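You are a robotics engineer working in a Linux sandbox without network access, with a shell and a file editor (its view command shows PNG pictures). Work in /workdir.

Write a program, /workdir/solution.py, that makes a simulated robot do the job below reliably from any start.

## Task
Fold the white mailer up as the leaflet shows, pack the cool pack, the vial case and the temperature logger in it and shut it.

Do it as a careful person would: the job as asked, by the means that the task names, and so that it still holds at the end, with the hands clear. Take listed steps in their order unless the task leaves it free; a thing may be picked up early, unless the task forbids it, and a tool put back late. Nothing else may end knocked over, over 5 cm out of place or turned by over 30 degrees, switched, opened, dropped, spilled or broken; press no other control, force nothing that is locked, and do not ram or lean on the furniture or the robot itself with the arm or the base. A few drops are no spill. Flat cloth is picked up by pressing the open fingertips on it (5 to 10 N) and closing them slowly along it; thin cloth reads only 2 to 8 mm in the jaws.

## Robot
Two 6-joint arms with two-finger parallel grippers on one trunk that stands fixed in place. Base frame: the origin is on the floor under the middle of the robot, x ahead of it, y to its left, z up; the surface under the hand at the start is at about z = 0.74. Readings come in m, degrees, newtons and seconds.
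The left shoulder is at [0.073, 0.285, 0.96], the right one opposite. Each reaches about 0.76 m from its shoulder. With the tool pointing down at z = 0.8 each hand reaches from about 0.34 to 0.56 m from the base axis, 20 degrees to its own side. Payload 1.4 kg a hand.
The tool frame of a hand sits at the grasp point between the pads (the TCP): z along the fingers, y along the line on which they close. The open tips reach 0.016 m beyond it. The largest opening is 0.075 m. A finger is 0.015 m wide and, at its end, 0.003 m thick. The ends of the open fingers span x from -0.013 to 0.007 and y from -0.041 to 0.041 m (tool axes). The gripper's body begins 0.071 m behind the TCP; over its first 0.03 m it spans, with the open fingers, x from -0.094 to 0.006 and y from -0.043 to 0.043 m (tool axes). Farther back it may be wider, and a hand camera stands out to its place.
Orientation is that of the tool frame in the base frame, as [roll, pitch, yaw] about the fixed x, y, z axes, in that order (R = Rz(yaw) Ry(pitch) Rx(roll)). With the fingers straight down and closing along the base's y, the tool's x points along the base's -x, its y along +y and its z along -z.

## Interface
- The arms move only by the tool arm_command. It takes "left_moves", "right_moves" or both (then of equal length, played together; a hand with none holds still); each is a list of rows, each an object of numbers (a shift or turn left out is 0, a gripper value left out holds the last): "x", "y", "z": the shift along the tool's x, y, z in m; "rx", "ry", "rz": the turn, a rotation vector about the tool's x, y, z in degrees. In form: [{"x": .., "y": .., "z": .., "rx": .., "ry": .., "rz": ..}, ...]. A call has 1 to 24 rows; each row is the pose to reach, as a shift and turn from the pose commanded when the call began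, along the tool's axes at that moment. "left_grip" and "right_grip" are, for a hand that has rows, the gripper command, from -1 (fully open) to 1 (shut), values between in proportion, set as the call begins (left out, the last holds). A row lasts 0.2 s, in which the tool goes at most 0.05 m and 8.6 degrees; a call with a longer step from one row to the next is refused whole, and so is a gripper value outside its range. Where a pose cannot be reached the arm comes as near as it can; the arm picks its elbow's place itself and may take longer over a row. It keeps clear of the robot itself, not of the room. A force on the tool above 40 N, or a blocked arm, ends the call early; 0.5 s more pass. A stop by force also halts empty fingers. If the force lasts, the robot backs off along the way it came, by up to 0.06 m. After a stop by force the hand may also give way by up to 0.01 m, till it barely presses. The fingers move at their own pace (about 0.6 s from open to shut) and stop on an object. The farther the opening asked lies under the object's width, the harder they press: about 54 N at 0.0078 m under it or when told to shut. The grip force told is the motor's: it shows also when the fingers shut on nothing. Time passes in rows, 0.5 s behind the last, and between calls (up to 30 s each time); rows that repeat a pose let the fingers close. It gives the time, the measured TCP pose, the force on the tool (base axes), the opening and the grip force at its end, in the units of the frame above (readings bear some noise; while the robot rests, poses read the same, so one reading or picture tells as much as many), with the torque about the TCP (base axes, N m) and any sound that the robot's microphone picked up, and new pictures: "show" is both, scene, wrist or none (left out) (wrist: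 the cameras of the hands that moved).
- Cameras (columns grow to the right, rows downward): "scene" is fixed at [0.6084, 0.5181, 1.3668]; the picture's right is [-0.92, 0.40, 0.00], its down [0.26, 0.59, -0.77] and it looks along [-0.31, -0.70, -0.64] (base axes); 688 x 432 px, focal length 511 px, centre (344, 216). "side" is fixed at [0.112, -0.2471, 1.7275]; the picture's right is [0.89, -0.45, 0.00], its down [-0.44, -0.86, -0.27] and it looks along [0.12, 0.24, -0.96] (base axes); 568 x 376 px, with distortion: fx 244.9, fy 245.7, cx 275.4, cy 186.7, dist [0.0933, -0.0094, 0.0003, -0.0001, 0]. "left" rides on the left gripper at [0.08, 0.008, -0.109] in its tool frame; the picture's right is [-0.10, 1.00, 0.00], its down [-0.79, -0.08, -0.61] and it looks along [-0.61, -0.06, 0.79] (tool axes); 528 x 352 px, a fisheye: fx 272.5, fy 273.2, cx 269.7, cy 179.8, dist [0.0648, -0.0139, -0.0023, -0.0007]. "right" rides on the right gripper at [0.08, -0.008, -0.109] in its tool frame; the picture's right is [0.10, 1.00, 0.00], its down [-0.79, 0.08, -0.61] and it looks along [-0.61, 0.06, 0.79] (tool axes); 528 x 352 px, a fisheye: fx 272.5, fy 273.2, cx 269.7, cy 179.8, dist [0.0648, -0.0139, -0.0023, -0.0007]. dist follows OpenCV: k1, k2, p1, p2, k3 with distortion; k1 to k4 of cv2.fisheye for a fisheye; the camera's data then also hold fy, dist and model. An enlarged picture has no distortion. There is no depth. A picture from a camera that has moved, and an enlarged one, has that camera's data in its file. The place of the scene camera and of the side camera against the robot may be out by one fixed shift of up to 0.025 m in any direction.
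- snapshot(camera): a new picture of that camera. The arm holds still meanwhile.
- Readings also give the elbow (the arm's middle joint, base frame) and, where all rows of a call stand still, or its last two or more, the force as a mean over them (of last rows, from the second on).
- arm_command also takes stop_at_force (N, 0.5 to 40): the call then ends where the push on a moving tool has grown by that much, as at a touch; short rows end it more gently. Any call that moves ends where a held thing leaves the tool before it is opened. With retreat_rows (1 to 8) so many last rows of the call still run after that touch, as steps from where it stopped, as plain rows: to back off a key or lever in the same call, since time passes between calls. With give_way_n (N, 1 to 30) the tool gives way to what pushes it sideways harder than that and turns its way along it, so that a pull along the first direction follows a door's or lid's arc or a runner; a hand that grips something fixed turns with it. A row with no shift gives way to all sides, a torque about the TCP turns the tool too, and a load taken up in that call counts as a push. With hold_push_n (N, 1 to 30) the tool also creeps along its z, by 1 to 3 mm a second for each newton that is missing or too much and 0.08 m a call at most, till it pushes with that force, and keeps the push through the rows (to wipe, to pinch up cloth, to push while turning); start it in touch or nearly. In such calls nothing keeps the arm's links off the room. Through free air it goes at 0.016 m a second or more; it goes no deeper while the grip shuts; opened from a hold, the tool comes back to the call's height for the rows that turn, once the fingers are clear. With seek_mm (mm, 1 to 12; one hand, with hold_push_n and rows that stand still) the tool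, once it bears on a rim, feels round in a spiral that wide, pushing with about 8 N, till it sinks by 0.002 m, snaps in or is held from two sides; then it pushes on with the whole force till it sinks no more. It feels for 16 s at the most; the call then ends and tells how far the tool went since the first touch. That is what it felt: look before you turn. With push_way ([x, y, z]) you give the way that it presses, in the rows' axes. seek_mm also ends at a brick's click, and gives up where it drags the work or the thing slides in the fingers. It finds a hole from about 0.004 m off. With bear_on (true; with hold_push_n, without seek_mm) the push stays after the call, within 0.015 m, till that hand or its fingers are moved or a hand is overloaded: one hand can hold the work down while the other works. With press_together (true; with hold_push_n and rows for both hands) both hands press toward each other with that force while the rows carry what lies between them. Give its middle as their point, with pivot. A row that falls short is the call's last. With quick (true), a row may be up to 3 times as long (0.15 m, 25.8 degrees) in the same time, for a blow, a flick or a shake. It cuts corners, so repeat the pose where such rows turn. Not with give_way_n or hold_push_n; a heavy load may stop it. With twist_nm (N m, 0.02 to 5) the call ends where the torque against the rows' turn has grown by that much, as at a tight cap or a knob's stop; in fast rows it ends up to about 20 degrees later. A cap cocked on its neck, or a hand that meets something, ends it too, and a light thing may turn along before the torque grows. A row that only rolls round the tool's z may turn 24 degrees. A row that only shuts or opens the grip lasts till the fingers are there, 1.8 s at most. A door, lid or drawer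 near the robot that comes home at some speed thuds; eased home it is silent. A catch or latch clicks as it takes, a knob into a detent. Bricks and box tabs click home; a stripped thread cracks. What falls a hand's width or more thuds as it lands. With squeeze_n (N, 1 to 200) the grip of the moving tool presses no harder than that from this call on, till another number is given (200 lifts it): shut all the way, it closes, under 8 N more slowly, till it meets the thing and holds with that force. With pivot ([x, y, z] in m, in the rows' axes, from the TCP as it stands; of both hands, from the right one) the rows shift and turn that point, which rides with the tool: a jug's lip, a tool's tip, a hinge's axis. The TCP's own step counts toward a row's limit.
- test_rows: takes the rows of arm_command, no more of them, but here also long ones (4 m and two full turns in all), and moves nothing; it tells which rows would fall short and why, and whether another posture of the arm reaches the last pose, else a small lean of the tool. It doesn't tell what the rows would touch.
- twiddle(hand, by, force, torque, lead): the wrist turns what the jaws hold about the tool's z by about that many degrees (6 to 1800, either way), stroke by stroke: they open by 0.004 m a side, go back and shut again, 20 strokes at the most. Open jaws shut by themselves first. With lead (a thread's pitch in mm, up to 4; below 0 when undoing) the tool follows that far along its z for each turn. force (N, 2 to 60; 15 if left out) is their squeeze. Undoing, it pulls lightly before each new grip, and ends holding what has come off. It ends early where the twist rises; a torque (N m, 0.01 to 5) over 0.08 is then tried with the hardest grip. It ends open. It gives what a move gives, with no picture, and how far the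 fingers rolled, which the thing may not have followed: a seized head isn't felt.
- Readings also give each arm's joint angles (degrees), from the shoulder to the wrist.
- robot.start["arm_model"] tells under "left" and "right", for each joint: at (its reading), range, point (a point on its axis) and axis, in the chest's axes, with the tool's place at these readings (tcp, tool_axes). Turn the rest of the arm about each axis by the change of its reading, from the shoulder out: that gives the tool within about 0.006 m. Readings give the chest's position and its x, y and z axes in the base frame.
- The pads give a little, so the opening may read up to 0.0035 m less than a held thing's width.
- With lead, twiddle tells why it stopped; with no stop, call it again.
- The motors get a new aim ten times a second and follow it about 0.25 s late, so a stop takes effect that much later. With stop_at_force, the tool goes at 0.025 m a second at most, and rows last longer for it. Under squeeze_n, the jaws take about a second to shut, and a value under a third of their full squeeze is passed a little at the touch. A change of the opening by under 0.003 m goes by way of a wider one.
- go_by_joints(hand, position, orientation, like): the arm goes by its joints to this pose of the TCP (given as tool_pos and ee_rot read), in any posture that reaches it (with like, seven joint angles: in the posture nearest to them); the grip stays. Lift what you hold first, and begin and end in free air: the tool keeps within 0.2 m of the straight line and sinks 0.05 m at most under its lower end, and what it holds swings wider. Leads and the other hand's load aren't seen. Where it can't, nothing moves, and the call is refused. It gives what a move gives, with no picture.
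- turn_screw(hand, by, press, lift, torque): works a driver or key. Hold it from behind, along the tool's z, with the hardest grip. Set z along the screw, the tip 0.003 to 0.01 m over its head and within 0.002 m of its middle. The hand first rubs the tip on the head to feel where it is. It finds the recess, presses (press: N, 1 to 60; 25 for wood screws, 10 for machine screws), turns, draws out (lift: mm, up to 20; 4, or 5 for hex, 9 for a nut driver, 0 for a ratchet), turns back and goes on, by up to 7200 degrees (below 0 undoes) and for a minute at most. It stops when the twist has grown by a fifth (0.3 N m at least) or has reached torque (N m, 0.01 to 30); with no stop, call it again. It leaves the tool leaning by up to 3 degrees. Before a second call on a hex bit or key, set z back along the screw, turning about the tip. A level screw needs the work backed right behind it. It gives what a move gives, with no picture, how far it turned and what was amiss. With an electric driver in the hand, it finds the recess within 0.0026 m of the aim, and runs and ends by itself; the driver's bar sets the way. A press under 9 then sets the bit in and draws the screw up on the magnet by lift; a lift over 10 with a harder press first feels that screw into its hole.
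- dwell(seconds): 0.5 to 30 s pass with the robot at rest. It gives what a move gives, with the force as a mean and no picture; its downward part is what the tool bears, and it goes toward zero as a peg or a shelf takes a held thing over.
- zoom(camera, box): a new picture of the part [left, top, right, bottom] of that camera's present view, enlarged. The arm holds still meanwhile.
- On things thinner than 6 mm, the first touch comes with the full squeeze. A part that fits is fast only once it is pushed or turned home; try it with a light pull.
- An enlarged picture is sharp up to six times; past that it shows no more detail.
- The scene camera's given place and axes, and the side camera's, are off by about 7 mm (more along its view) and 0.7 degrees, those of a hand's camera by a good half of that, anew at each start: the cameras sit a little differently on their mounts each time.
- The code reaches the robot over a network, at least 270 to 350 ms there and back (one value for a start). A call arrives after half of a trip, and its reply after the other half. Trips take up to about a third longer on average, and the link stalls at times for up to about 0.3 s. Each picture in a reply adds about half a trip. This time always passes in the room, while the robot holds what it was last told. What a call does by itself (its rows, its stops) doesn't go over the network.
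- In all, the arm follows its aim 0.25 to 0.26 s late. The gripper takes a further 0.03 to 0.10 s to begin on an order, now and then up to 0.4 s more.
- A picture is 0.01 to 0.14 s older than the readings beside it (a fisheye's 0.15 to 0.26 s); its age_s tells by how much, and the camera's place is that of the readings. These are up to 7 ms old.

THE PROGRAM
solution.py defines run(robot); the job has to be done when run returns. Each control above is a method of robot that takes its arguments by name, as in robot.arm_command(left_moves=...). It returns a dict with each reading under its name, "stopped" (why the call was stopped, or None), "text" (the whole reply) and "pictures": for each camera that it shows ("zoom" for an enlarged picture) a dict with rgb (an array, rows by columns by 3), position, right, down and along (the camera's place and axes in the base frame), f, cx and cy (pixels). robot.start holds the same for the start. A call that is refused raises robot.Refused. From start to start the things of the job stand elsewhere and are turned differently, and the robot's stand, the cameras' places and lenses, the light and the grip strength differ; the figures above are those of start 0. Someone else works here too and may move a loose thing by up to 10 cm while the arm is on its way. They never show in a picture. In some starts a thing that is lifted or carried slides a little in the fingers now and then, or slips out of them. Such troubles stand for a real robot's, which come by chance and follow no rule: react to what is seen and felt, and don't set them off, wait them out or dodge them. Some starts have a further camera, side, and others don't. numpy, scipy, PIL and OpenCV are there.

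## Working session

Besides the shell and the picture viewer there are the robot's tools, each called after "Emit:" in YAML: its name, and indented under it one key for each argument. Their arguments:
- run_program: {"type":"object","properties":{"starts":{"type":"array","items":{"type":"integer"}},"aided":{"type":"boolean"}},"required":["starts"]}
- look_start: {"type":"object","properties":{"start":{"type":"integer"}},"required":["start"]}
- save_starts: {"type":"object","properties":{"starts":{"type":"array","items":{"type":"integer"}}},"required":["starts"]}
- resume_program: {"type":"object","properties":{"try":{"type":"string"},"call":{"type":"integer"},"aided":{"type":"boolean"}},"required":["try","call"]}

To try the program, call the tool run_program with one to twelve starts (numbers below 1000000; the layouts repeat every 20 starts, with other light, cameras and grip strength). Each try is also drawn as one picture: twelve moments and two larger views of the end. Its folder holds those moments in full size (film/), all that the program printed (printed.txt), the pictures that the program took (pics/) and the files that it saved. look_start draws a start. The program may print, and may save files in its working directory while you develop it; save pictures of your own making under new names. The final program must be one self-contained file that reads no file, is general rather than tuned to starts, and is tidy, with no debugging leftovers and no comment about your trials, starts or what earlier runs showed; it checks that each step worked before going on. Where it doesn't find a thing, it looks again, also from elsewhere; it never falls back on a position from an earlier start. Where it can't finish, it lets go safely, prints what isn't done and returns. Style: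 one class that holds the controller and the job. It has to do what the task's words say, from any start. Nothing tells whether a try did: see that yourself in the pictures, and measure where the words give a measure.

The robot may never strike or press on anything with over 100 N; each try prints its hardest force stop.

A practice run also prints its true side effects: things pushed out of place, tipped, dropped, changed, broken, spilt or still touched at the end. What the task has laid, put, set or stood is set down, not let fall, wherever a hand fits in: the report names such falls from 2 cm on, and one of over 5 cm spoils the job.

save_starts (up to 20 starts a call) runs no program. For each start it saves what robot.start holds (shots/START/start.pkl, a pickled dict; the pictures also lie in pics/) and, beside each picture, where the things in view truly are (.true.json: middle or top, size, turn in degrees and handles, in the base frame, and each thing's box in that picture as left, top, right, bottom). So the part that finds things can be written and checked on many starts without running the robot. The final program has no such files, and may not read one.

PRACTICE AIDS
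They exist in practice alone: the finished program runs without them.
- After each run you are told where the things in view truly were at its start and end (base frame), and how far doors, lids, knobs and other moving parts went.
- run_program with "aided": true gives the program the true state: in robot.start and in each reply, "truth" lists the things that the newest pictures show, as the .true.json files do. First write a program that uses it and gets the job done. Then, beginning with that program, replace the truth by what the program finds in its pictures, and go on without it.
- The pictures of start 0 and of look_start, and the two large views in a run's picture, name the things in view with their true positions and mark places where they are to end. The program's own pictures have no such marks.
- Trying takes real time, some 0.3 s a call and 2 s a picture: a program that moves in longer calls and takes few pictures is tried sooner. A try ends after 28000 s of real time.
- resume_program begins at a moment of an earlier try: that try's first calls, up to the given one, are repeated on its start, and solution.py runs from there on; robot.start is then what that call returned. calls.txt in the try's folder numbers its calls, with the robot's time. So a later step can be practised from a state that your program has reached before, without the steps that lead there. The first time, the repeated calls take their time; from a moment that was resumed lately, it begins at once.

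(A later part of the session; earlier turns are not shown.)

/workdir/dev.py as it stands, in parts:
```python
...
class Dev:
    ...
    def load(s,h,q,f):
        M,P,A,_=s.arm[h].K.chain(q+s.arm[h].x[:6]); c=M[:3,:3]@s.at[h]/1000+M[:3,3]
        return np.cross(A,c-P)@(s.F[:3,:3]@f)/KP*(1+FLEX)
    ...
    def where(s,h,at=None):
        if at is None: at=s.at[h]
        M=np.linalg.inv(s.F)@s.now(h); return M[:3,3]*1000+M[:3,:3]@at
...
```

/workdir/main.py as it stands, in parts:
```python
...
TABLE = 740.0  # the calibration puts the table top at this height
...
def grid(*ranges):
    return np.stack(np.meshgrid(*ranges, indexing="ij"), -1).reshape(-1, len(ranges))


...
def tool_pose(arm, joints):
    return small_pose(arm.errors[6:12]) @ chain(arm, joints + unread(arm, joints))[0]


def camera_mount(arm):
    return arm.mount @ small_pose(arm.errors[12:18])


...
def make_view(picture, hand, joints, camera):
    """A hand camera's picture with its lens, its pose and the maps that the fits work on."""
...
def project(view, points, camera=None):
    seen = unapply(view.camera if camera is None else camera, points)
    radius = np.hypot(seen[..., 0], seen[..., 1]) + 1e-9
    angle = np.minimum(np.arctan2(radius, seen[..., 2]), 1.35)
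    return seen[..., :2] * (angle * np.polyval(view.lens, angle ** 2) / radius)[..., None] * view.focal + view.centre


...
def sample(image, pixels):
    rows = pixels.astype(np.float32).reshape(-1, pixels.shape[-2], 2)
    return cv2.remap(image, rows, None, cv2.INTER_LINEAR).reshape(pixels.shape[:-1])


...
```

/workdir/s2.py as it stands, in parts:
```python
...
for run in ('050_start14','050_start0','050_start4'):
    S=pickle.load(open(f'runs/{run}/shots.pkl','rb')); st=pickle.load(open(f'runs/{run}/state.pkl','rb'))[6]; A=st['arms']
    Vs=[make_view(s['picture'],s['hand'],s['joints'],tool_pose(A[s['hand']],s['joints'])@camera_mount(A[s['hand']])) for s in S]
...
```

```bash
cd /workdir && for s in 0 8; do echo ---- $s; cut -c1-230 runs/051_start$s/log.txt; done
```

```text
---- 0
3 tour:750 l [289.2 148.5 198.4] e[-0.8 -1.5 -1.6] w75 r [288.5 150.2 199.3] e[-1.5  0.2 -0.7] w75 |  
4 tour:750 l [378.6 140.4 172.4] e[-1.4  0.4  2.4] w75 r [379.  141.2 170.1] e[-1.   1.2  0.1] w75 |  
5 tour:750 l [420.  198.4 217.7] e[-0.  -1.6 -2.3] w75 r [419.2 198.7 217.6] e[-0.8 -1.3 -2.4] w75 |  
6 tour:750 l [401.1 286.8 191.2] e[ 1.1 -3.2  1.2] w75 r [400.9 288.4 191.3] e[ 0.9 -1.6  1.3] w75 |  
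7 tour:750 l [329.7 131.1 118.8] e[-0.3  1.1 -1.2] w75 r [329.4 131.1 123.8] e[-0.6  1.1  3.8] w75 |  
coarse [ 273. -182.   32.] true [ 286.6 -175.    33.3]
  no sight left
  left [-0.2 -0.  -0.3  1.5  1.2 -1.6] [ 1.3  0.7 -0.7] [ 0.   0.1 -0. ] [ 0.6  1.5 -5.3] [-0.3  0.1  0. ] 0.01 rms [1.1 1.  0.9 0.3] tips [0.3 0.1 0.1 0.3]
  right [ 0.3 -0.1  0.1 -2.7 -0.4 -0.4] [-1.3 -0.7  1.1] [-0.1 -0.5  0. ] [1.6 3.3 0. ] [-0.4 -0.2  0. ] 0.08 rms [1.1 0.9 1.  0.3] tips [0.  0.  0.1 0.1]
place [ 287.2 -172.3   33.5] true [ 286.6 -175.    33.3] 5.8s
  item cool pack [292.5 216.7  17.2] err [-0.5 -0.  -0.1]
  item vial case [ 482.  -345.8  161.4] err [-0.2 -2.4  0.2]
  item temperature logger [ 322.1 -449.4  109.4] err [-0.6 -2.3  0.1]
near 165.0 far 550.0
== 7 surveyed t=20.9 real=45
8 travel:880 r [ 63.9 245.1  72.6] e[-2.7 -7.3  1.4] w75 |  
  item vial case [ 484.6 -345.7  161.5] err [ 2.3 -2.3  0.3]
9 pick:918 r [ 69.2 252.   38.1] e[ 0.4 -1.6  3.8] w62 |  
10 pick:919 r [ 67.7 251.9   7.8] e[-1.2 -1.7  1.5] w62 |  
11 pick:920 r [ 68.  253.1   7.5] e[-0.8 -0.6  1.2] w36 |  
12 pick:923 r [ 66.2 249.4  29.7] e[-2.6 -4.2 -4.6] w36 |  
13 park:983 r [  4.4 285.7  29.6] e[-0.1 -2.4 -4.7] w36 |  
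14 set_down:937 r [  4.4 286.3  19.3] e[-0.1 -1.8  1.1] w36 |  
15 set_down:938 r [  2.9 285.5   7.6] e[-1.6 -2.6  1.4] F[ 0. -0. -2.] w36 |  
16 release:930 r [  4.  286.4   7.2] e[-0.4 -1.7  1. ] w62 |  
17 release:931 r [  3.2 286.7  68.4] e[-1.3 -1.4 -2.8] w62 |  
18 park:986 r [  3.8 286.2  68.4] e[-0.7 -1.9 -2.8] w75 |  
  item vial case [ 448.5 -407.6  164.4] err [3.  0.  0.2]
19 travel:880 l [218.6 319.9  70.1] e[-0.6 -1.5  2.1] w75 |  
  item cool pack [292.2 218.9  17.5] err [-0.8  2.2  0.3]
20 pick:918 l [221.5 321.3  32.7] e[ 1.3 -2.   1.7] w70 |  
21 pick:919 l [220.9 322.    3.7] e[ 0.7 -1.4  0.7] w70 |  
22 pick:920 l [220.  323.6   2.5] e[-0.2  0.2 -0.5] w44 |  
23 pick:923 l [218.7 324.1  27.3] e[-1.5  0.8 -3.7] w44 |  
24 park:983 l [295.8 468.7  41.9] e[-65.5 -26.5  10.9] w43 |  
25 set_down:937 l [318.8 486.7  37.6] e[-42.5  -8.4  22.6] w43 |  
26 set_down:938 l [317.9 486.4  36.3] e[-43.3  -8.8  33.3] F[ 0.  0. -2.] w43 |  
27 release:930 l [311.2 495.5  39.2] e[-50.    0.4  36.2] w68 |  
28 release:931 l [346.5 501.9  64.6] e[-14.7   6.8  -3.4] w69 |  
29 park:986 l [346.9 504.6  65. ] e[-14.3   9.5  -3. ] w75 |  
  item cool pack [315.  440.   53.8] err [22.8 36.2 -8.5]
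30 clear_hands:994 l [346.9 504.6  65. ] e[-14.3   9.5  -3. ] w75 |  
31 clear_hands:996 l [361.9 501.3 145.7] e[ 0.7  6.2 -2.3] w75 |  
32 clear_hands:994 r [  4.1 287.2  69.6] e[-0.3 -1.  -1.6] w75 |  
33 clear_hands:996 r [ -6.2 276.  145.3] e[-0.9 -0.7 -1.9] w75 |  
34 tour:750 l [182.1 265.5 203. ] e[ 1.8 -1.7  3. ] w75 r [ 14.7 -13.4 202.4] e[0.  3.6 2.4] w75 |  
  item cool pack None err None
35 tour:750 l [248.8 210.9 171.7] e[-1.   1.8  1.7] w75 r [ 93.4  23.1 171.2] e[-1.8 -1.3  1.2] w75 |  
36 tour:750 l [314.  235.4 216.6] e[-2.3 -1.7 -3.4] w75 r [ 95.1  94.3 214.9] e[-0.3 -2.2 -5.1] w75 |  
37 tour:750 l [350.7 320.6 192.2] e[ 1.4 -2.5  2.2] w75 r [ 30.4 161.3 192.6] e[1.4 0.9 2.6] w75 |  
  item cool pack [292.6 424.3  75.5] err [ 0.3 20.6 13.3]
== 37 room t=94.1 real=111
38 look:840 l [-56.7 139.6 201.8] e[0.1 1.2 0.1] w75 r [-57.4 136.6 203.2] e[-0.6 -1.7  1.5] w75 |  
  look [ 284.8 -172.8   33.6] err [-2.3 -0.7 -0. ]
39 slide:1041 l [25.4 80.3 55.8] e[ 1.7  1.8 -0.2] w0 r [-21.1  80.7  59.2] e[2.6 2.2 3.2] w0 |  dp[ 2.4  0.6 -0.1]
40 slide:1042 l [23.4 75.9 11.7] e[-0.3 -2.6  5.7] F[ 0.  0. -7.] w0 r [-24.5  78.6   8.6] e[-0.8  0.1  2.6] F[ 0. -0. -7.] w0 |  dp[ 2.4  0.6 -0.1]
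41 slide:1049 l [145.2 199.7   9.3] e[-1.2 -4.8  3.3] F[ 2.4  2.5 -7. ] w0 r [ 21.6 -96.9   8.2] e[1.5 3.  2.2] F[ 0.9 -3.4 -7. ] w0 |  dp[-10.8 137.5 -16.4]
42 slide:1051 l [144.  203.6  52.5] e[-1.2  3.9 -1.8] w0 r [ 18.6 -98.1  49.6] e[-3.  -1.2 -3.6] w0 |  dp[-10.8 137.5 -16.4]
43 look:840 l [-56.4 136.8 198.2] e[ 0.4 -1.6 -3.5] w74 r [-59.  140.2 198.4] e[-2.2  1.8 -3.3] w74 |  dp[  4.1 -35.3  17.1]
  look [272.8 -34.6  17.1] err [-1.3  0.7 -0. ]
44 slide:1041 l [13.2 80.4 56.5] e[ 1.  -0.7  0.5] w0 r [-14.5  80.6  59.3] e[-2.3 -0.4  3.3] w0 |  
45 slide:1042 l [11.8 80.7  9.7] e[-0.4 -0.4  3.7] F[ 0.  0. -7.] w0 r [-13.3  84.2   8.2] e[-1.1  3.1  2.2] F[ 0. -0. -7.] w0 |  
46 slide:1049 l [ 38.6 100.2   9.4] e[-4.4 -7.6  3.4] F[ 2.6  2.3 -7. ] w0 r [-23.7  45.4   8.2] e[4.3 5.4 2.2] F[-1.2 -3.3 -7. ] w0 |  dp[ 3.1 19.3 -7.7]
47 slide:1051 l [ 37.  102.6  52.6] e[-1.6  2.5 -1.9] w0 r [-25.   44.8  49.5] e[-1.2 -0.6 -3.7] w0 |  dp[ 2.8 19.3 -7.9]
48 look:840 l [-59.3 136.6 198.1] e[-2.5 -1.7 -3.6] w75 r [-59.8 139.5 200.2] e[-2.9  1.2 -1.5] w74 |  dp[  5.7 -15.3   9.2]
  look [274.5 -14.3   9.4] err [-1.1  1.   0.2]
49 slide:1041 l [ 5.7 82.6 57.6] e[-1.1  0.9  1.6] w0 r [-11.4  81.9  55.3] e[-4.7  0.2 -0.7] w0 |  
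50 slide:1042 l [ 8.8 77.6 11.4] e[ 2.1 -4.1  5.4] F[ 0.  0. -7.] w0 r [-8.2 82.   9.5] e[-1.5  0.3  3.5] F[ 0. -0. -7.] w0 |   stopped in row 5 (left hand): the force on the tool passed its limit at 40 N (the readings are from af
Traceback (most recent call last):
  File "/workdir/devwrap.py", line 107, in guarded
    try: f()
         ~^^
  File "solution.py", line 9, in job
    d.look(); d.bring_to(x); d.mark('slid')
              ~~~~~~~~~~^^^
  File "/workdir/main.py", line 1061, in bring_to
    self.slide(goal)
    ~~~~~~~~~~^^^^^^
  File "/workdir/main.py", line 1042, in slide
    self.play(together(touching(0, 10), touching(0), touching(0, 0, -SLIDE_PUSH * UP)), step=20, hold=1)
    ~~~~~~~~~^^^^^^^^^^^^^^^^^^^^^^^^^^^^^^^^^^^^^^^^^^^^^^^^^^^^^^^^^^^^^^^^^^^^^^^^^^^^^^^^^^^^^^^^^^^
  File "/workdir/main.py", line 706, in play
    raise RuntimeError(stopped or f"the {short[0]} hand fell short of its pose")
RuntimeError: stopped in row 5 (left hand): the force on the tool passed its limit at 40 N (the readings are from after the stop); the commanded pose is now the measured one

== 50 end t=131.0 real=155
---- 8
3 tour:750 l [291.2 149.3 197.7] e[ 1.2 -0.7 -2.3] w75 r [290.8 147.6 200.4] e[ 0.8 -2.4  0.4] w75 |  
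4 tour:750 l [379.6 139.6 170. ] e[-0.4 -0.4  0. ] w75 r [378.2 141.5 170.1] e[-1.8  1.5  0.1] w75 |  
5 tour:750 l [419.1 198.4 216.9] e[-0.9 -1.6 -3.1] w75 r [418.8 199.3 218. ] e[-1.2 -0.7 -2. ] w75 |  
6 tour:750 l [401.6 288.9 190.2] e[ 1.6 -1.1  0.2] w75 r [400.3 289.3 192.4] e[ 0.3 -0.7  2.4] w75 |  
7 tour:750 l [330.6 131.7 121.2] e[0.6 1.7 1.2] w75 r [329.9 132.  120.8] e[-0.1  2.   0.8] w75 |  
coarse [ 450.5 -128.5    4. ] true [ 470.  -135.2    6.1]
  no sight left
  left [-0.1 -0.1 -0.  -0.6 -1.3  2.1] [-0.2  1.4 -0.1] [-0.1 -0.4  0.1] [ 3.2  2.7 -4.4] [-0.1  0.2  0.1] -0.01 rms [0.4 0.8 0.8 0.2] tips [3.9 0.3 0.1 0.1]
  right [-0.2 -0.2  0.2 -0.   0.3  1.5] [ 0.2 -1.4  0.3] [-0.  -0.5 -0.1] [ 0.6  3.7 10.6] [-0.   0.4 -0.3] 0.12 rms [0.8 1.4 0.4 0.3] tips [0.1 0.  0.1 0. ]
place [ 462.  -138.8    5.7] true [ 470.  -135.2    6.1] 6.7s
  item cool pack [573.4 152.   30.7] err [2.  0.5 0.1]
  item vial case [ 663.  -322.3  158.9] err [-0.5 -4.   0.4]
  item temperature logger [ 657.1 -411.6   66.8] err [-0.7 -5.4  2.3]
near 295.0 far 750.0
== 7 surveyed t=20.4 real=45
8 travel:880 l [139.2 276.8  73.2] e[-0.4 -1.5  2. ] w75 |  
  item cool pack [574.4 156.8  31. ] err [3.1 5.3 0.4]
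9 pick:918 l [142.1 280.8  38.4] e[ 1.  -2.2  4.1] w70 |  
10 pick:919 l [143.1 281.5  10.5] e[ 1.9 -1.6  4.2] w70 |  
11 pick:920 l [141.9 282.6   7.5] e[ 0.8 -0.5  1.2] w44 |  
12 pick:923 l [137.6 284.8  25.2] e[-3.5  1.7 -9. ] w44 |  
13 park:983 l [ 40.2 545.9  30. ] e[-2.2 -1.4 -4.3] w44 |  
14 set_down:937 l [ 42.6 547.   19.9] e[ 0.3 -0.3  1.6] w44 |  
15 set_down:938 l [ 49.2 548.3  19.4] e[ 6.9  1.  13.1] F[ 0.  0. -2.] w44 |  
16 release:930 l [ 51.1 547.3  17.5] e[ 8.8 -0.  11.3] w70 |  
17 release:931 l [ 41.3 546.2  68. ] e[-1.1 -1.1 -3.3] w70 |  
18 park:986 l [ 40.9 545.8  68.3] e[-1.5 -1.5 -2.9] w75 |  
  item cool pack [450.  410.   15.8] err [-2.4  2.5  7.2]
19 clear_hands:994 l [ 40.9 545.8  68.3] e[-1.5 -1.5 -2.9] w75 |  
20 clear_hands:996 l [ 24.3 541.5 143.1] e[-3.3 -3.2 -4.1] w75 |  
21 tour:750 l [-142.3  307.1  199.2] e[ 0.2  2.7 -0.8] w75 r [-171.6   -5.7  199.4] e[ 0.7  0.2 -0.6] w75 |  
  item cool pack None err None
22 tour:750 l [-56.1 285.7 170.7] e[-2.1  0.2  0.7] w75 r [-84.1  -6.3 170.3] e[-2.4  0.7  0.3] w75 |  
23 tour:750 l [ -8.8 340.  217.6] e[-0.6 -1.3 -2.4] w75 r [-48.4  56.7 216.9] e[-0.6 -0.  -3.1] w75 |  
24 tour:750 l [-17.6 430.6 191.8] e[ 1.7 -2.3  1.8] w75 r [-74.9 144.7 191.8] e[1.7 0.4 1.8] w75 |  
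  item cool pack [454.2 417.3   8.5] err [1.8 9.8 0. ]
== 24 room t=70.6 real=87
25 look:840 l [-56.7 140.1 202. ] e[0.1 1.8 0.3] w75 r [-58.1 139.  202.7] e[-1.2  0.7  1. ] w75 |  
  look [ 461.6 -140.     5.8] err [-0.5 -1.3  0. ]
26 slide:1041 l [ 2.9 84.2 56.6] e[-1.2  2.3  0.6] w0 r [-2.8 82.2 60.5] e[1.3 0.3 4.5] w0 |  
27 slide:1042 l [ 3.8 81.9  7.5] e[-0.3 -0.   1.5] F[ 0.  0. -7.] w0 r [-4.3 82.8  7.6] e[-0.1  0.9  1.6] F[ 0. -0. -7.] w0 |  
28 slide:1049 l [-43.6 222.9   7. ] e[ 1.3 -4.6  1. ] F[-1.1  3.3 -7. ] w0 r [-68.8 -67.6   7.8] e[ 0.7 -2.2  1.8] F[-1.4 -3.2 -7. ] w0 |  dp[-66.1 136.3  -4.7]
29 slide:1051 l [-44.1 221.9  48.9] e[-0.6 -1.  -3.1] w0 r [-70.8 -66.7  49.3] e[-2.1  0.9 -3.5] w0 |  dp[-66.1 136.5  -4.7]
30 look:840 l [-58.7 137.4 198.7] e[-1.9 -1.  -3. ] w75 r [-58.2 137.5 198.8] e[-1.4 -0.8 -2.9] w75 |  dp[ 5.4 -3.5  1.1]
  look [395.8  -2.6   1. ] err [ 0.3  0.8 -0.1]
== 30 slid t=89.3 real=112
31 tour:750 l [-44.3 142.3  70.4] e[-0.9 -1.   0.4] w75 r [-49.  134.1  69.9] e[-1.  -2.4 -0.1] w75 |  
32 tour:750 l [  7.5 121.9  88. ] e[ 1.2 -0.7 -2. ] w75 r [  2.1 117.5  88.2] e[-0.1  0.  -1.8] w75 |  
33 tour:750 l [ 46.6 130.9  71.9] e[ 0.1 -1.   1.9] w75 r [ 41.6 126.6  70.6] e[-0.5 -1.5  0.6] w75 |  
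34 tour:750 l [-23.8 114.5  78.9] e[ 0.1  1.5 -1.1] w75 r [-26.6 107.2  78.6] e[ 0.9  0.3 -1.4] w75 |  
35 tour:750 l [-54.1 124.   77.7] e[-0.4  0.4 -2.3] w75 r [-57.6 116.3  78.1] e[ 0.1 -0.1 -1.9] w75 |  
coarse [395.8  -2.6   1. ] true [402.4  -0.4   1.6]
  left [-0.  -0.1  0.3 -0.7 -1.3  2.4] [-0.5  1.8 -0.5] [-0.1 -0.5  0.1] [ 3.2  2.5 -4.9] [-0.2  0.2  0.1] -0.07 rms [1.  0.9 0.3 0.2] tips [3.2 0.3 0.1 0.1]
  right [-0.2 -0.   0.5 -0.2  0.3  1.2] [ 0.5 -1.8  0.2] [-0.1 -0.7 -0.1] [ 0.5  3.3 10.1] [-0.2  0.4 -0.3] -0.02 rms [1.  0.9 0.6 0.2] tips [0.1 0.  0.2 0. ]
place [392.1  -2.3   1.2] true [402.4  -0.4   1.6] 5.3s
== 35 calibrated t=104.7 real=137
== 35 end t=104.7 real=137
```

```bash
cd /workdir && cut -c1-230 runs/051_start15/log.txt | tail -n +14
```

```text
near 290.0 far 730.0
== 7 surveyed t=21.6 real=44
8 travel:880 r [-195.8  380.9   71.1] e[-1.1 -2.1 -0.1] w75 |  
  item vial case [ 458.4 -376.6   10.2] err [ 3.9 -1.4  0.3]
9 pick:918 r [-190.1  383.    36.8] e[-0.4  0.7  2.5] w62 |  
10 pick:919 r [-189.4  381.5    8.8] e[ 0.4 -0.9  2.6] w62 |  
11 pick:920 r [-190.4  382.2    7.1] e[-0.6 -0.2  0.8] w35 |  
12 pick:923 r [-192.6  379.3   29.6] e[-2.8 -3.  -4.7] w35 |  
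13 park:983 r [-213.1  404.2   30.7] e[-0.7 -4.2 -3.6] w35 |  
14 set_down:937 r [-211.4  406.7   19.5] e[ 1.  -1.7  1.2] w35 |  
15 set_down:938 r [-214.8  405.1    7.1] e[-2.5 -3.3  0.8] F[ 0. -0. -2.] w35 |  
16 release:930 r [-212.9  406.1    6.8] e[-0.6 -2.3  0.5] w62 |  
17 release:931 r [-213.2  406.2   66.7] e[-0.8 -2.2 -4.5] w62 |  
18 park:986 r [-213.3  407.1   68.1] e[-0.9 -1.3 -3.1] w75 |  
  item vial case [ 446.4 -408.1  -15.3] err [ 1.9 -3.9 -0.3]
19 travel:880 l [121.6 277.6  72.9] e[-0.9  0.7  1.7] w75 |  
  item cool pack [443.  348.3 -53. ] err [ 2.3 -0.6  0. ]
20 pick:918 l [123.4 271.2  36.8] e[ 0.4 -0.5  2.5] w70 |  
21 pick:919 l [124.2 271.7   9. ] e[ 1.3 -0.1  2.7] w70 |  
22 pick:920 l [123.2 271.9   7.7] e[0.3 0.1 1.4] w44 |  
23 pick:923 l [120.5 272.5  29. ] e[-2.4  0.8 -5.2] w44 |  
24 park:983 l [152.2 323.2  30.8] e[-4.8 -0.5 -3.4] w44 |  
25 set_down:937 l [155.8 321.6  19.4] e[-1.2 -2.1  1.1] w44 |  
26 set_down:938 l [153.9 323.7   7.9] e[-3.1 -0.   1.6] F[ 0.  0. -2.] w44 |  
27 release:930 l [156.8 323.2   8.9] e[-0.2 -0.6  2.6] w70 |  
28 release:931 l [155.1 323.2  66.5] e[-1.9 -0.5 -4.7] w70 |  
29 park:986 l [155.3 323.9  66.5] e[-1.7  0.2 -4.7] w74 |  
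  item cool pack [448.2 409.7  15.6] err [ 3.5  3.8 -0.4]
30 travel:880 r [-123.3  302.    73.1] e[-0.4 -0.4  1.8] w75 |  
  item temperature logger [ 480.9 -268.    99.2] err [-1.6  3.2  0.2]
31 pick:918 r [-120.7  295.6   38.3] e[0.  0.1 4.1] w54 |  
32 pick:919 r [-120.6  295.6   10. ] e[0.2 0.1 3.7] w54 |  
33 pick:920 r [-121.   295.8    6.3] e[-0.2  0.3  0. ] w0 |  
34 release:930 r [-121.2  295.7    6.3] e[-0.4  0.1  0.1] w75 |  
35 release:931 r [-122.7  294.9   67.2] e[-1.9 -0.6 -4.1] w75 |  
36 travel:880 r [-122.8  295.7   67.6] e[-2.   0.2 -3.7] w75 |  
  item temperature logger [ 423.  -194.9   99.5] err [-2.5  4.2  2.5]
37 travel:880 r [-140.1  204.9   70.5] e[-0.6  0.7 -0.7] w75 |  
  item temperature logger [ 425.2 -196.1   97.7] err [-0.4  3.   0.7]
38 pick:918 r [-137.   206.7   38.5] e[1.2 0.5 4.2] w54 |  
39 pick:919 r [-136.9  206.1   10.5] e[ 1.3 -0.2  4.2] w54 |  
40 pick:920 r [-137.6  205.8    8.5] e[ 0.5 -0.4  2.2] w28 |  
41 pick:923 r [-140.   205.    30.6] e[-1.9 -1.3 -3.7] w28 |  
42 park:983 r [-106.1  404.1   35.2] e[-1.1 -2.5  0.9] w28 |  
43 set_down:937 r [-104.6  405.    20.4] e[ 0.4 -1.6  2.1] w28 |  
44 set_down:938 r [-107.8  402.8    8.2] e[-2.8 -3.8  2. ] F[ 0. -0. -2.] w28 |  
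45 release:930 r [-106.7  405.     8.1] e[-1.7 -1.5  1.9] w54 |  
46 release:931 r [-106.2  405.1   66.1] e[-1.2 -1.4 -5.1] w54 |  
47 park:986 r [-106.2  405.1   66.1] e[-1.2 -1.4 -5.1] w75 |  
  item temperature logger [ 539.  -357.5  173.6] err [ 2.4 -2.4  0.7]
== 47 room t=113.4 real=119
48 look:840 l [-55.9 138.  198.4] e[ 1.  -0.4 -3.3] w74 r [-58.  140.  204.3] e[-1.2  1.6  2.6] w75 |  
  look [454.3  50.8  26.8] err [-1.4  0.6  0.1]
49 slide:1041 l [18.6 79.3 57.7] e[-0.4 -0.5  1.7] w0 r [-17.3  80.4  61.3] e[1.7 0.6 5.3] w0 |  
50 slide:1042 l [19.  79.   8.4] e[ 0.  -0.8  2.4] F[ 0.  0. -7.] w0 r [-19.8  79.7   7.8] e[-0.8 -0.   1.8] F[ 0. -0. -7.] w0 |  
51 slide:1049 l [-22.4  44.8   9.5] e[ 4.9 -1.5  3.5] F[-2.8 -2.1 -7. ] w0 r [-130.4   78.6    8.1] e[ 2.8 -0.4  2.1] F[-3.5 -0.  -7. ] w0 |  dp[-44.6 -44.1 -20. ]
52 slide:1051 l [-21.9  45.8  52.2] e[ 0.5  1.1 -2.4] w0 r [-133.    79.5   51.1] e[-2.7  0.9 -2. ] w0 |  dp[-44.6 -44.1 -20. ]
53 look:840 l [-56.9 137.6 197.6] e[-0.1 -0.8 -4.1] w74 r [-57.8 138.2 199.6] e[-1.  -0.2 -2.1] w75 |  dp[19.7  6.6  6.7]
  look [409.1   7.1   6.5] err [-0.5  0.5 -0.2]
54 slide:1041 l [ 4.3 83.  55.9] e[-0.4  1.1 -0.1] w0 r [-6.7 85.2 57.4] e[-2.   3.4  1.4] w0 |  
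55 slide:1042 l [ 4.1 80.4  6.8] e[-0.5 -1.5  0.8] F[ 0.  0. -7.] w0 r [-6.2 82.9  7.5] e[-1.5  1.   1.5] F[ 0. -0. -7.] w0 |  
56 slide:1049 l [-4.  74.4  7.5] e[ 1.9 -1.5  1.5] F[-3.  -1.7 -7. ] w0 r [-30.3  85.7   8. ] e[ 3.5 -0.   2. ] F[-3.5  0.5 -7. ] w0 |  dp[-11.4  -5.3  -3.4]
57 slide:1051 l [-3.3 76.4 50. ] e[ 0.6  2.  -2.5] w0 r [-31.1  85.7  51.5] e[-0.8  0.  -1.5] w0 |  dp[-11.4  -5.3  -3.4]
58 look:840 l [-57.7 136.6 198.1] e[-0.8 -1.8 -3.6] w75 r [-59.1 138.8 199.3] e[-2.3  0.5 -2.4] w75 |  dp[7.7 1.8 3.1]
  look [397.2   2.2   2.9] err [-0.6  0.4 -0.2]
59 slide:1041 l [ 2.9 83.8 58.1] e[0.8 1.8 2.1] w0 r [-4.9 85.2 57. ] e[-2.8  3.2  1. ] w0 |  
60 slide:1042 l [ 2.  81.2  7.2] e[-0.  -0.7  1.2] F[ 0.  0. -7.] w0 r [-3.2 84.   8. ] e[-1.1  2.   2. ] F[ 0. -0. -7.] w0 |  
61 slide:1049 l [ 0.7 78.6  7.5] e[ 1.7 -1.3  1.5] F[-1.8 -1.2 -7. ] w0 r [-8.9 83.4  7.9] e[ 4.6 -0.2  1.9] F[-3.5  0.5 -7. ] w0 |  
62 slide:1051 l [ 2.  79.7 50.3] e[ 1.3  1.1 -2.2] w0 r [-10.   85.9  50.3] e[-1.1  2.5 -2.7] w0 |  
63 look:840 l [-58.7 137.6 197.1] e[-1.9 -0.7 -4.6] w75 r [-57.5 139.2 198.4] e[-0.7  0.8 -3.3] w75 |  dp[5.7 2.8 1.9]
  look [395.1   2.5   1.8] err [-0.7 -0.4 -0. ]
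== 63 slid t=152.8 real=164
64 tour:750 l [-40.8 137.7  70.5] e[-0.2 -1.2  0.5] w75 r [-50.3 139.4  71. ] e[-0.8 -1.6  1. ] w75 |  
65 tour:750 l [  8.9 116.6  88.1] e[ 0.2 -0.7 -1.9] w75 r [ -0.  122.2  87.7] e[-1.1 -0.4 -2.3] w75 |  
66 tour:750 l [ 48.5 125.7  70.9] e[-0.5 -0.4  0.9] w75 r [ 38.6 133.6  71.1] e[-2.  -0.2  1.1] w75 |  
67 tour:750 l [-21.9 108.2  78.1] e[-0.3 -0.  -1.9] w75 r [-28.8 111.3  79.4] e[-0.2 -0.3 -0.6] w75 |  
68 tour:750 l [-52.4 120.6  76.6] e[-1.1  1.4 -3.4] w75 r [-59.5 120.8  79. ] e[-0.5  0.1 -1. ] w75 |  
coarse [395.1   2.5   1.8] true [411.1   5.9   1.9]
  left [-0.6 -0.7  0.1  3.1 -2.3  1. ] [ 2.   0.2 -5.5] [-0.2 -0.4  0.1] [-1.6  0.8  2.1] [ 0.1  0.  -0.1] -0.08 rms [1.2 1.  0.4 0.2] tips [2.2 3.7 0.1 0.1]
  right [ 0.2 -0.1  0.8 -0.1  1.  -0. ] [-2.  -0.2  0.4] [-0.  -0.6 -0.1] [-0.2  0.6  3.5] [-0.2  0.2  0.4] -0.02 rms [0.8 1.  0.6 0.2] tips [0.1 0.4 0.1 0.1]
place [393.6   5.1   1.9] true [411.1   5.9   1.9] 4.0s
== 68 calibrated t=168.1 real=189
== 68 end t=168.1 real=189
```

View /workdir/runs/051_start0/film.png

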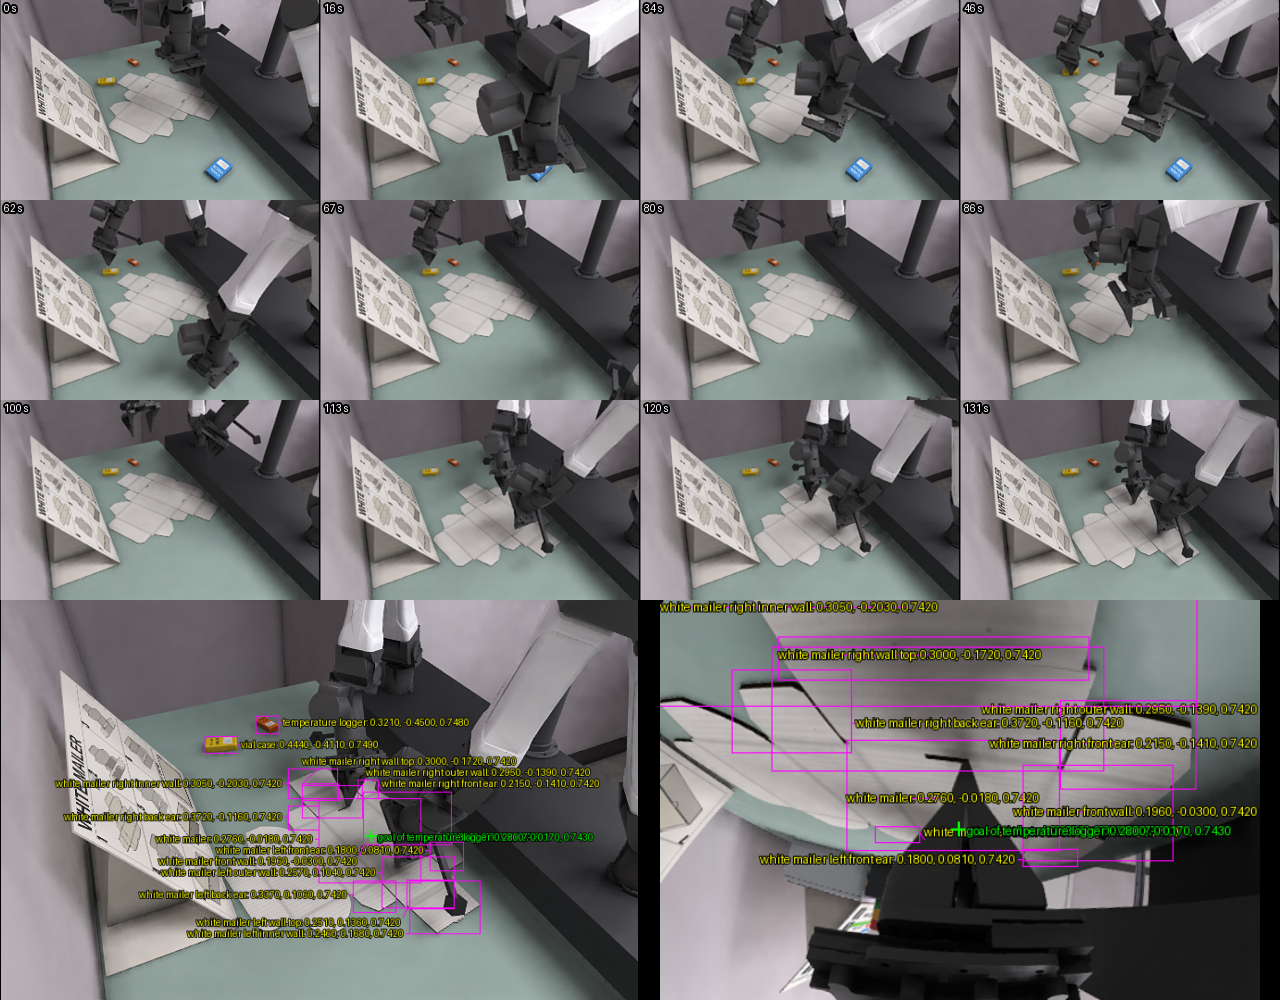

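```bash
cd /workdir && cat s1.py; python3 - <<'E'
import pickle,numpy as np,cv2
ims=[]
for run,ns in (('051_start0',(19,29,37)),('051_start8',(8,18,24))):
    S=pickle.load(open(f'runs/{run}/shots.pkl','rb'))
    row=[s['picture']['rgb'] for s in S if s['n'] in ns and s['hand']=='left']
    ims.append(np.hstack(row))
cv2.imwrite('v/a.jpg',np.vstack(ims)[...,::-1])
E
```

```text
import pickle,sys,numpy as np,cv2
from main import *
S=pickle.load(open(f'runs/{sys.argv[1]}/shots.pkl','rb'))[int(sys.argv[2]):int(sys.argv[3])]
I=[]
for s in S:
    v=make_view(s['picture'],s['hand'],s['joints'],s['camera']); im=s['picture']['rgb'][:,:,::-1].copy()
    for n,it in ITEMS.items():
        for o in colour_patches(v,it): cv2.polylines(im,[o.astype(np.int32)],True,(255,0,255),1)
    cv2.putText(im,f"{s['n']} {s['hand']}",(5,340),0,0.6,(0,255,255),1)
    I.append(im)
k=2 if len(I)<=4 else 3
while len(I)%k: I.append(0*I[0])
cv2.imwrite('v/a.jpg',np.vstack([np.hstack(I[i:i+k]) for i in range(0,len(I),k)]))
```

View /workdir/v/a.jpg

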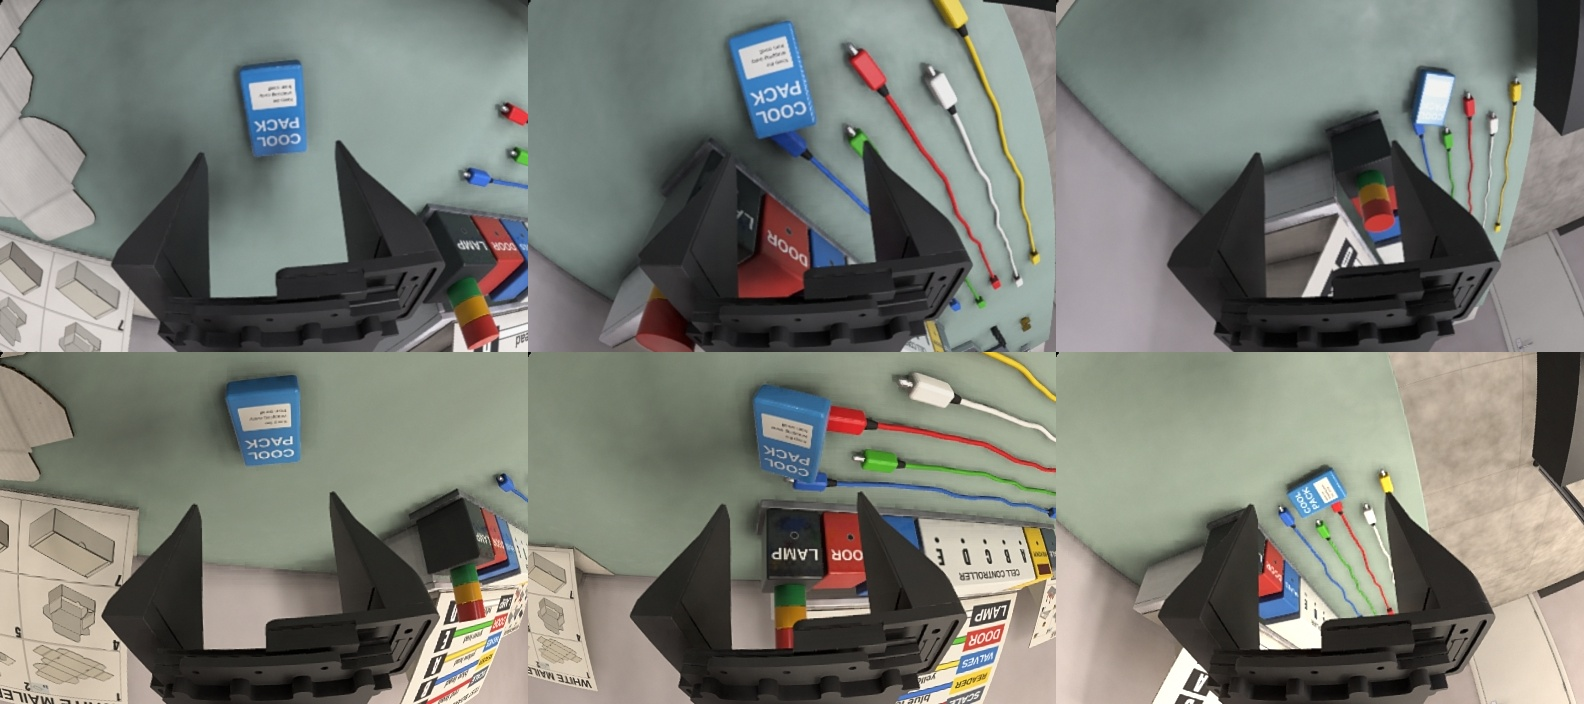

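```bash
cd /workdir && cat > s4.py <<'E'
import pickle,sys,numpy as np,cv2
from main import *
I=[]
X,Y=np.arange(900,100,-2.5),np.arange(800,-600,-2.5)
cells=grid(X,Y,[TABLE]).reshape(len(X),len(Y),3)
for run in sys.argv[1:]:
    S=pickle.load(open(f'runs/{run}/shots.pkl','rb'))[:10]
    st=pickle.load(open(f'runs/{run}/state.pkl','rb')); st=st[min(st)]
    acc=np.zeros(cells.shape); best=np.zeros(cells.shape[:2])
    for s in S:
        arm=st['arms'][s['hand']]; cam=tool_pose(arm,s['joints'])@camera_mount(arm)
        v=make_view(s['picture'],s['hand'],s['joints'],cam); px=project(v,cells)
        ok=sample(np.ones_like(v.red),px)*(px[...,1]<150+np.where(np.abs(px[...,0]-264)>170,200,np.where(np.abs(px[...,0]-264)<55,110,0)))
        d=cells-cam[:3,3]; w=ok*(-d[...,2])/np.linalg.norm(d,axis=2)**2
        rgb=np.stack([sample(v.rgb[...,c].copy(),px) for c in range(3)],-1)
        acc[w>best]=rgb[w>best]; best=np.maximum(best,w)
    im=acc[...,::-1].astype(np.uint8).copy()
    for x in range(200,900,100): cv2.line(im,(0,int((900-x)/2.5)),(8,int((900-x)/2.5)),(0,255,255)); cv2.putText(im,str(x),(10,int((900-x)/2.5)+4),0,0.35,(0,255,255))
    for y in range(-500,800,100): cv2.line(im,(int((800-y)/2.5),0),(int((800-y)/2.5),320 if y in(400,-400) else 8),(0,255,255))
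    cv2.putText(im,run,(400,310),0,0.5,(0,255,255)); I.append(im)
while len(I)%3: I.append(0*I[0])
cv2.imwrite('v/a.jpg',np.vstack([np.hstack(I[i:i+3]) for i in range(0,len(I),3)]))
E
python3 s4.py 050_start0 050_start8 050_start15 050_start6 050_start14 050_start4
```

```text
(no output)
```

View /workdir/v/a.jpg

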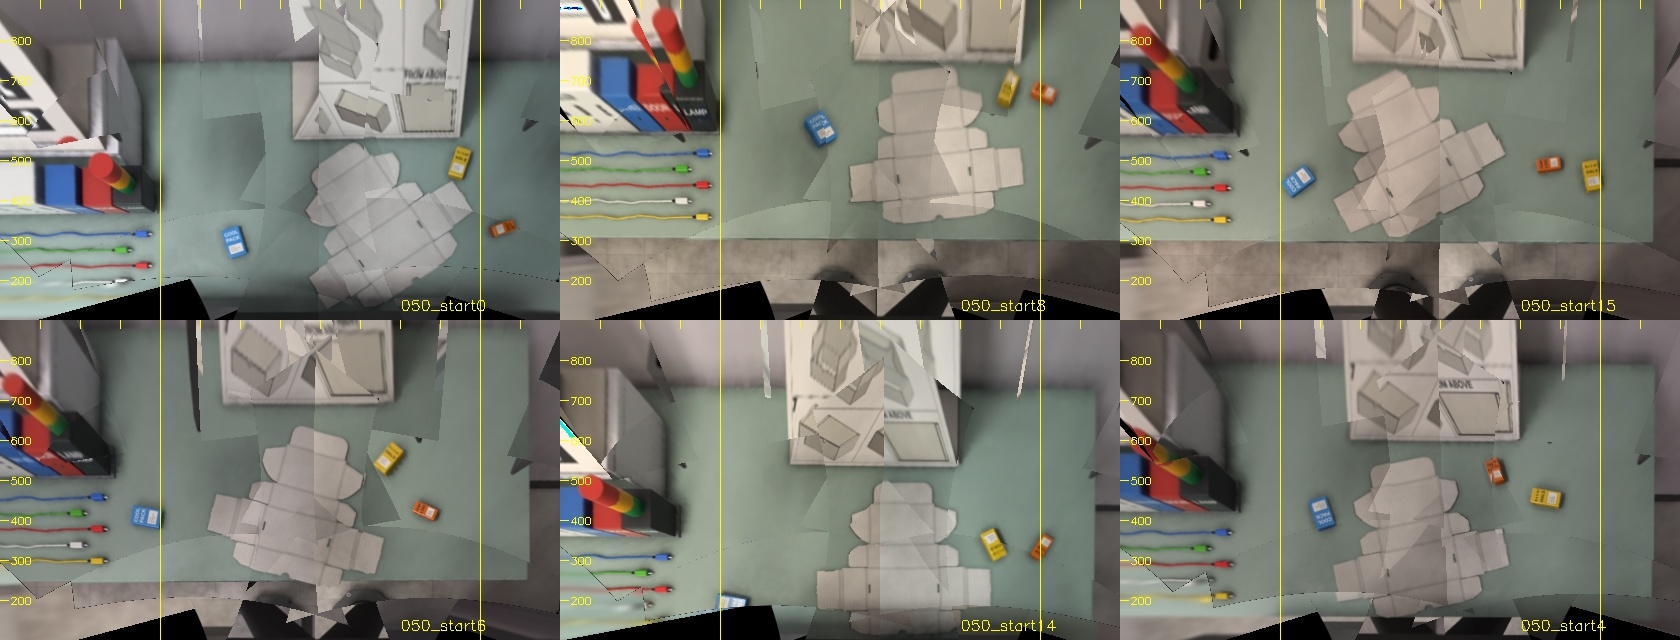

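```bash
cd /workdir && cat > s5.py <<'E'
import pickle,sys,numpy as np,cv2
I=[]
for n in range(20):
    st=pickle.load(open(f'shots/{n}/start.pkl','rb')); P=st['pictures']
    print(n,list(P),np.round(st['left_tool_pos'],2),np.round(st['right_tool_pos'],2),np.round(P['scene']['position'],2),np.round(P['side']['position'],2) if 'side' in P else '')
    if 'side' in P and len(I)<9:
        im=P['side']['rgb'][...,::-1].copy(); cv2.putText(im,str(n),(5,20),0,0.7,(0,255,255),2); I.append(cv2.resize(im,(568,376)))
while len(I)%3: I.append(0*I[0])
cv2.imwrite('v/a.jpg',np.vstack([np.hstack(I[i:i+3]) for i in range(0,len(I),3)]))
E
python3 s5.py
```

```text
0 ['scene', 'right', 'left', 'side'] [ 0.27 -0.01  0.95] [ 0.32 -0.41  0.98] [0.61 0.52 1.37] [ 0.11 -0.25  1.73]
1 ['scene', 'right', 'left', 'side'] [ 0.27 -0.01  0.95] [ 0.27 -0.29  0.99] [ 0.26 -0.81  1.32] [ 0.02 -0.1   2.05]
2 ['scene', 'right', 'left', 'side'] [0.27 0.   0.95] [ 0.31 -0.37  1.02] [ 0.59 -0.56  1.59] [0.16 0.03 1.74]
3 ['scene', 'right', 'left', 'side'] [0.27 0.05 0.95] [ 0.3  -0.26  0.99] [0.55 0.51 1.44] [ 0.07 -0.38  2.01]
4 ['scene', 'right', 'left', 'side'] [0.36 0.16 0.95] [ 0.33 -0.52  0.95] [0.22 0.67 1.37] [ 0.13 -0.12  1.79]
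5 ['scene', 'right', 'left', 'side'] [0.26 0.08 1.01] [ 0.37 -0.21  0.95] [0.59 0.51 1.57] [ 0.16 -0.19  1.77]
6 ['scene', 'right', 'left', 'side'] [0.29 0.16 1.02] [ 0.32 -0.1   0.95] [-0.03  1.01  1.53] [ 0.56 -0.19  2.07]
7 ['scene', 'right', 'left', 'side'] [0.27 0.04 0.95] [ 0.3  -0.26  1.02] [0.11 0.58 1.3 ] [ 0.47 -0.34  1.66]
8 ['scene', 'right', 'left', 'side'] [0.27 0.02 0.95] [ 0.37 -0.29  0.95] [0.33 0.46 1.45] [ 0.31 -0.36  1.66]
9 ['scene', 'right', 'left', 'side'] [0.31 0.12 0.95] [ 0.3  -0.15  0.98] [ 0.04 -0.66  1.34] [ 0.22 -0.23  1.73]
10 ['scene', 'right', 'left', 'side'] [0.32 0.1  0.95] [ 0.24 -0.49  0.98] [ 0.26 -0.58  1.64] [ 0.52 -0.34  2.14]
11 ['scene', 'right', 'left', 'side'] [0.27 0.05 0.95] [ 0.32 -0.23  0.95] [0.08 0.65 1.36] [0.05 0.03 2.1 ]
12 ['scene', 'right', 'left', 'side'] [0.3  0.4  0.95] [ 0.31 -0.24  0.97] [0.5  0.59 1.55] [ 0.07 -0.25  2.1 ]
13 ['scene', 'right', 'left', 'side'] [0.31 0.12 0.95] [ 0.25 -0.47  0.99] [ 0.41 -0.63  1.58] [-0.09  0.85  1.6 ]
14 ['scene', 'right', 'left', 'side'] [0.27 0.02 0.98] [ 0.32 -0.23  0.95] [0.55 0.66 1.44] [-0.08 -0.24  2.1 ]
15 ['scene', 'right', 'left', 'side'] [0.31 0.11 1.  ] [ 0.32 -0.54  0.95] [0.19 0.91 1.7 ] [ 0.28 -0.28  1.81]
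16 ['scene', 'right', 'left', 'side'] [0.36 0.17 0.95] [ 0.36 -0.16  0.95] [0.12 0.81 1.34] [-0.08  0.07  2.1 ]
17 ['scene', 'right', 'left', 'side'] [0.27 0.05 0.95] [ 0.34 -0.28  1.01] [ 0.19 -0.79  1.35] [ 0.16 -0.48  2.01]
18 ['scene', 'right', 'left', 'side'] [0.27 0.03 0.95] [ 0.31 -0.25  0.95] [0.26 0.53 1.49] [ 0.34 -0.08  1.76]
19 ['scene', 'right', 'left', 'side'] [0.27 0.04 0.99] [ 0.31 -0.29  0.95] [0.2  0.52 1.41] [ 0.29 -0.23  1.73]
```

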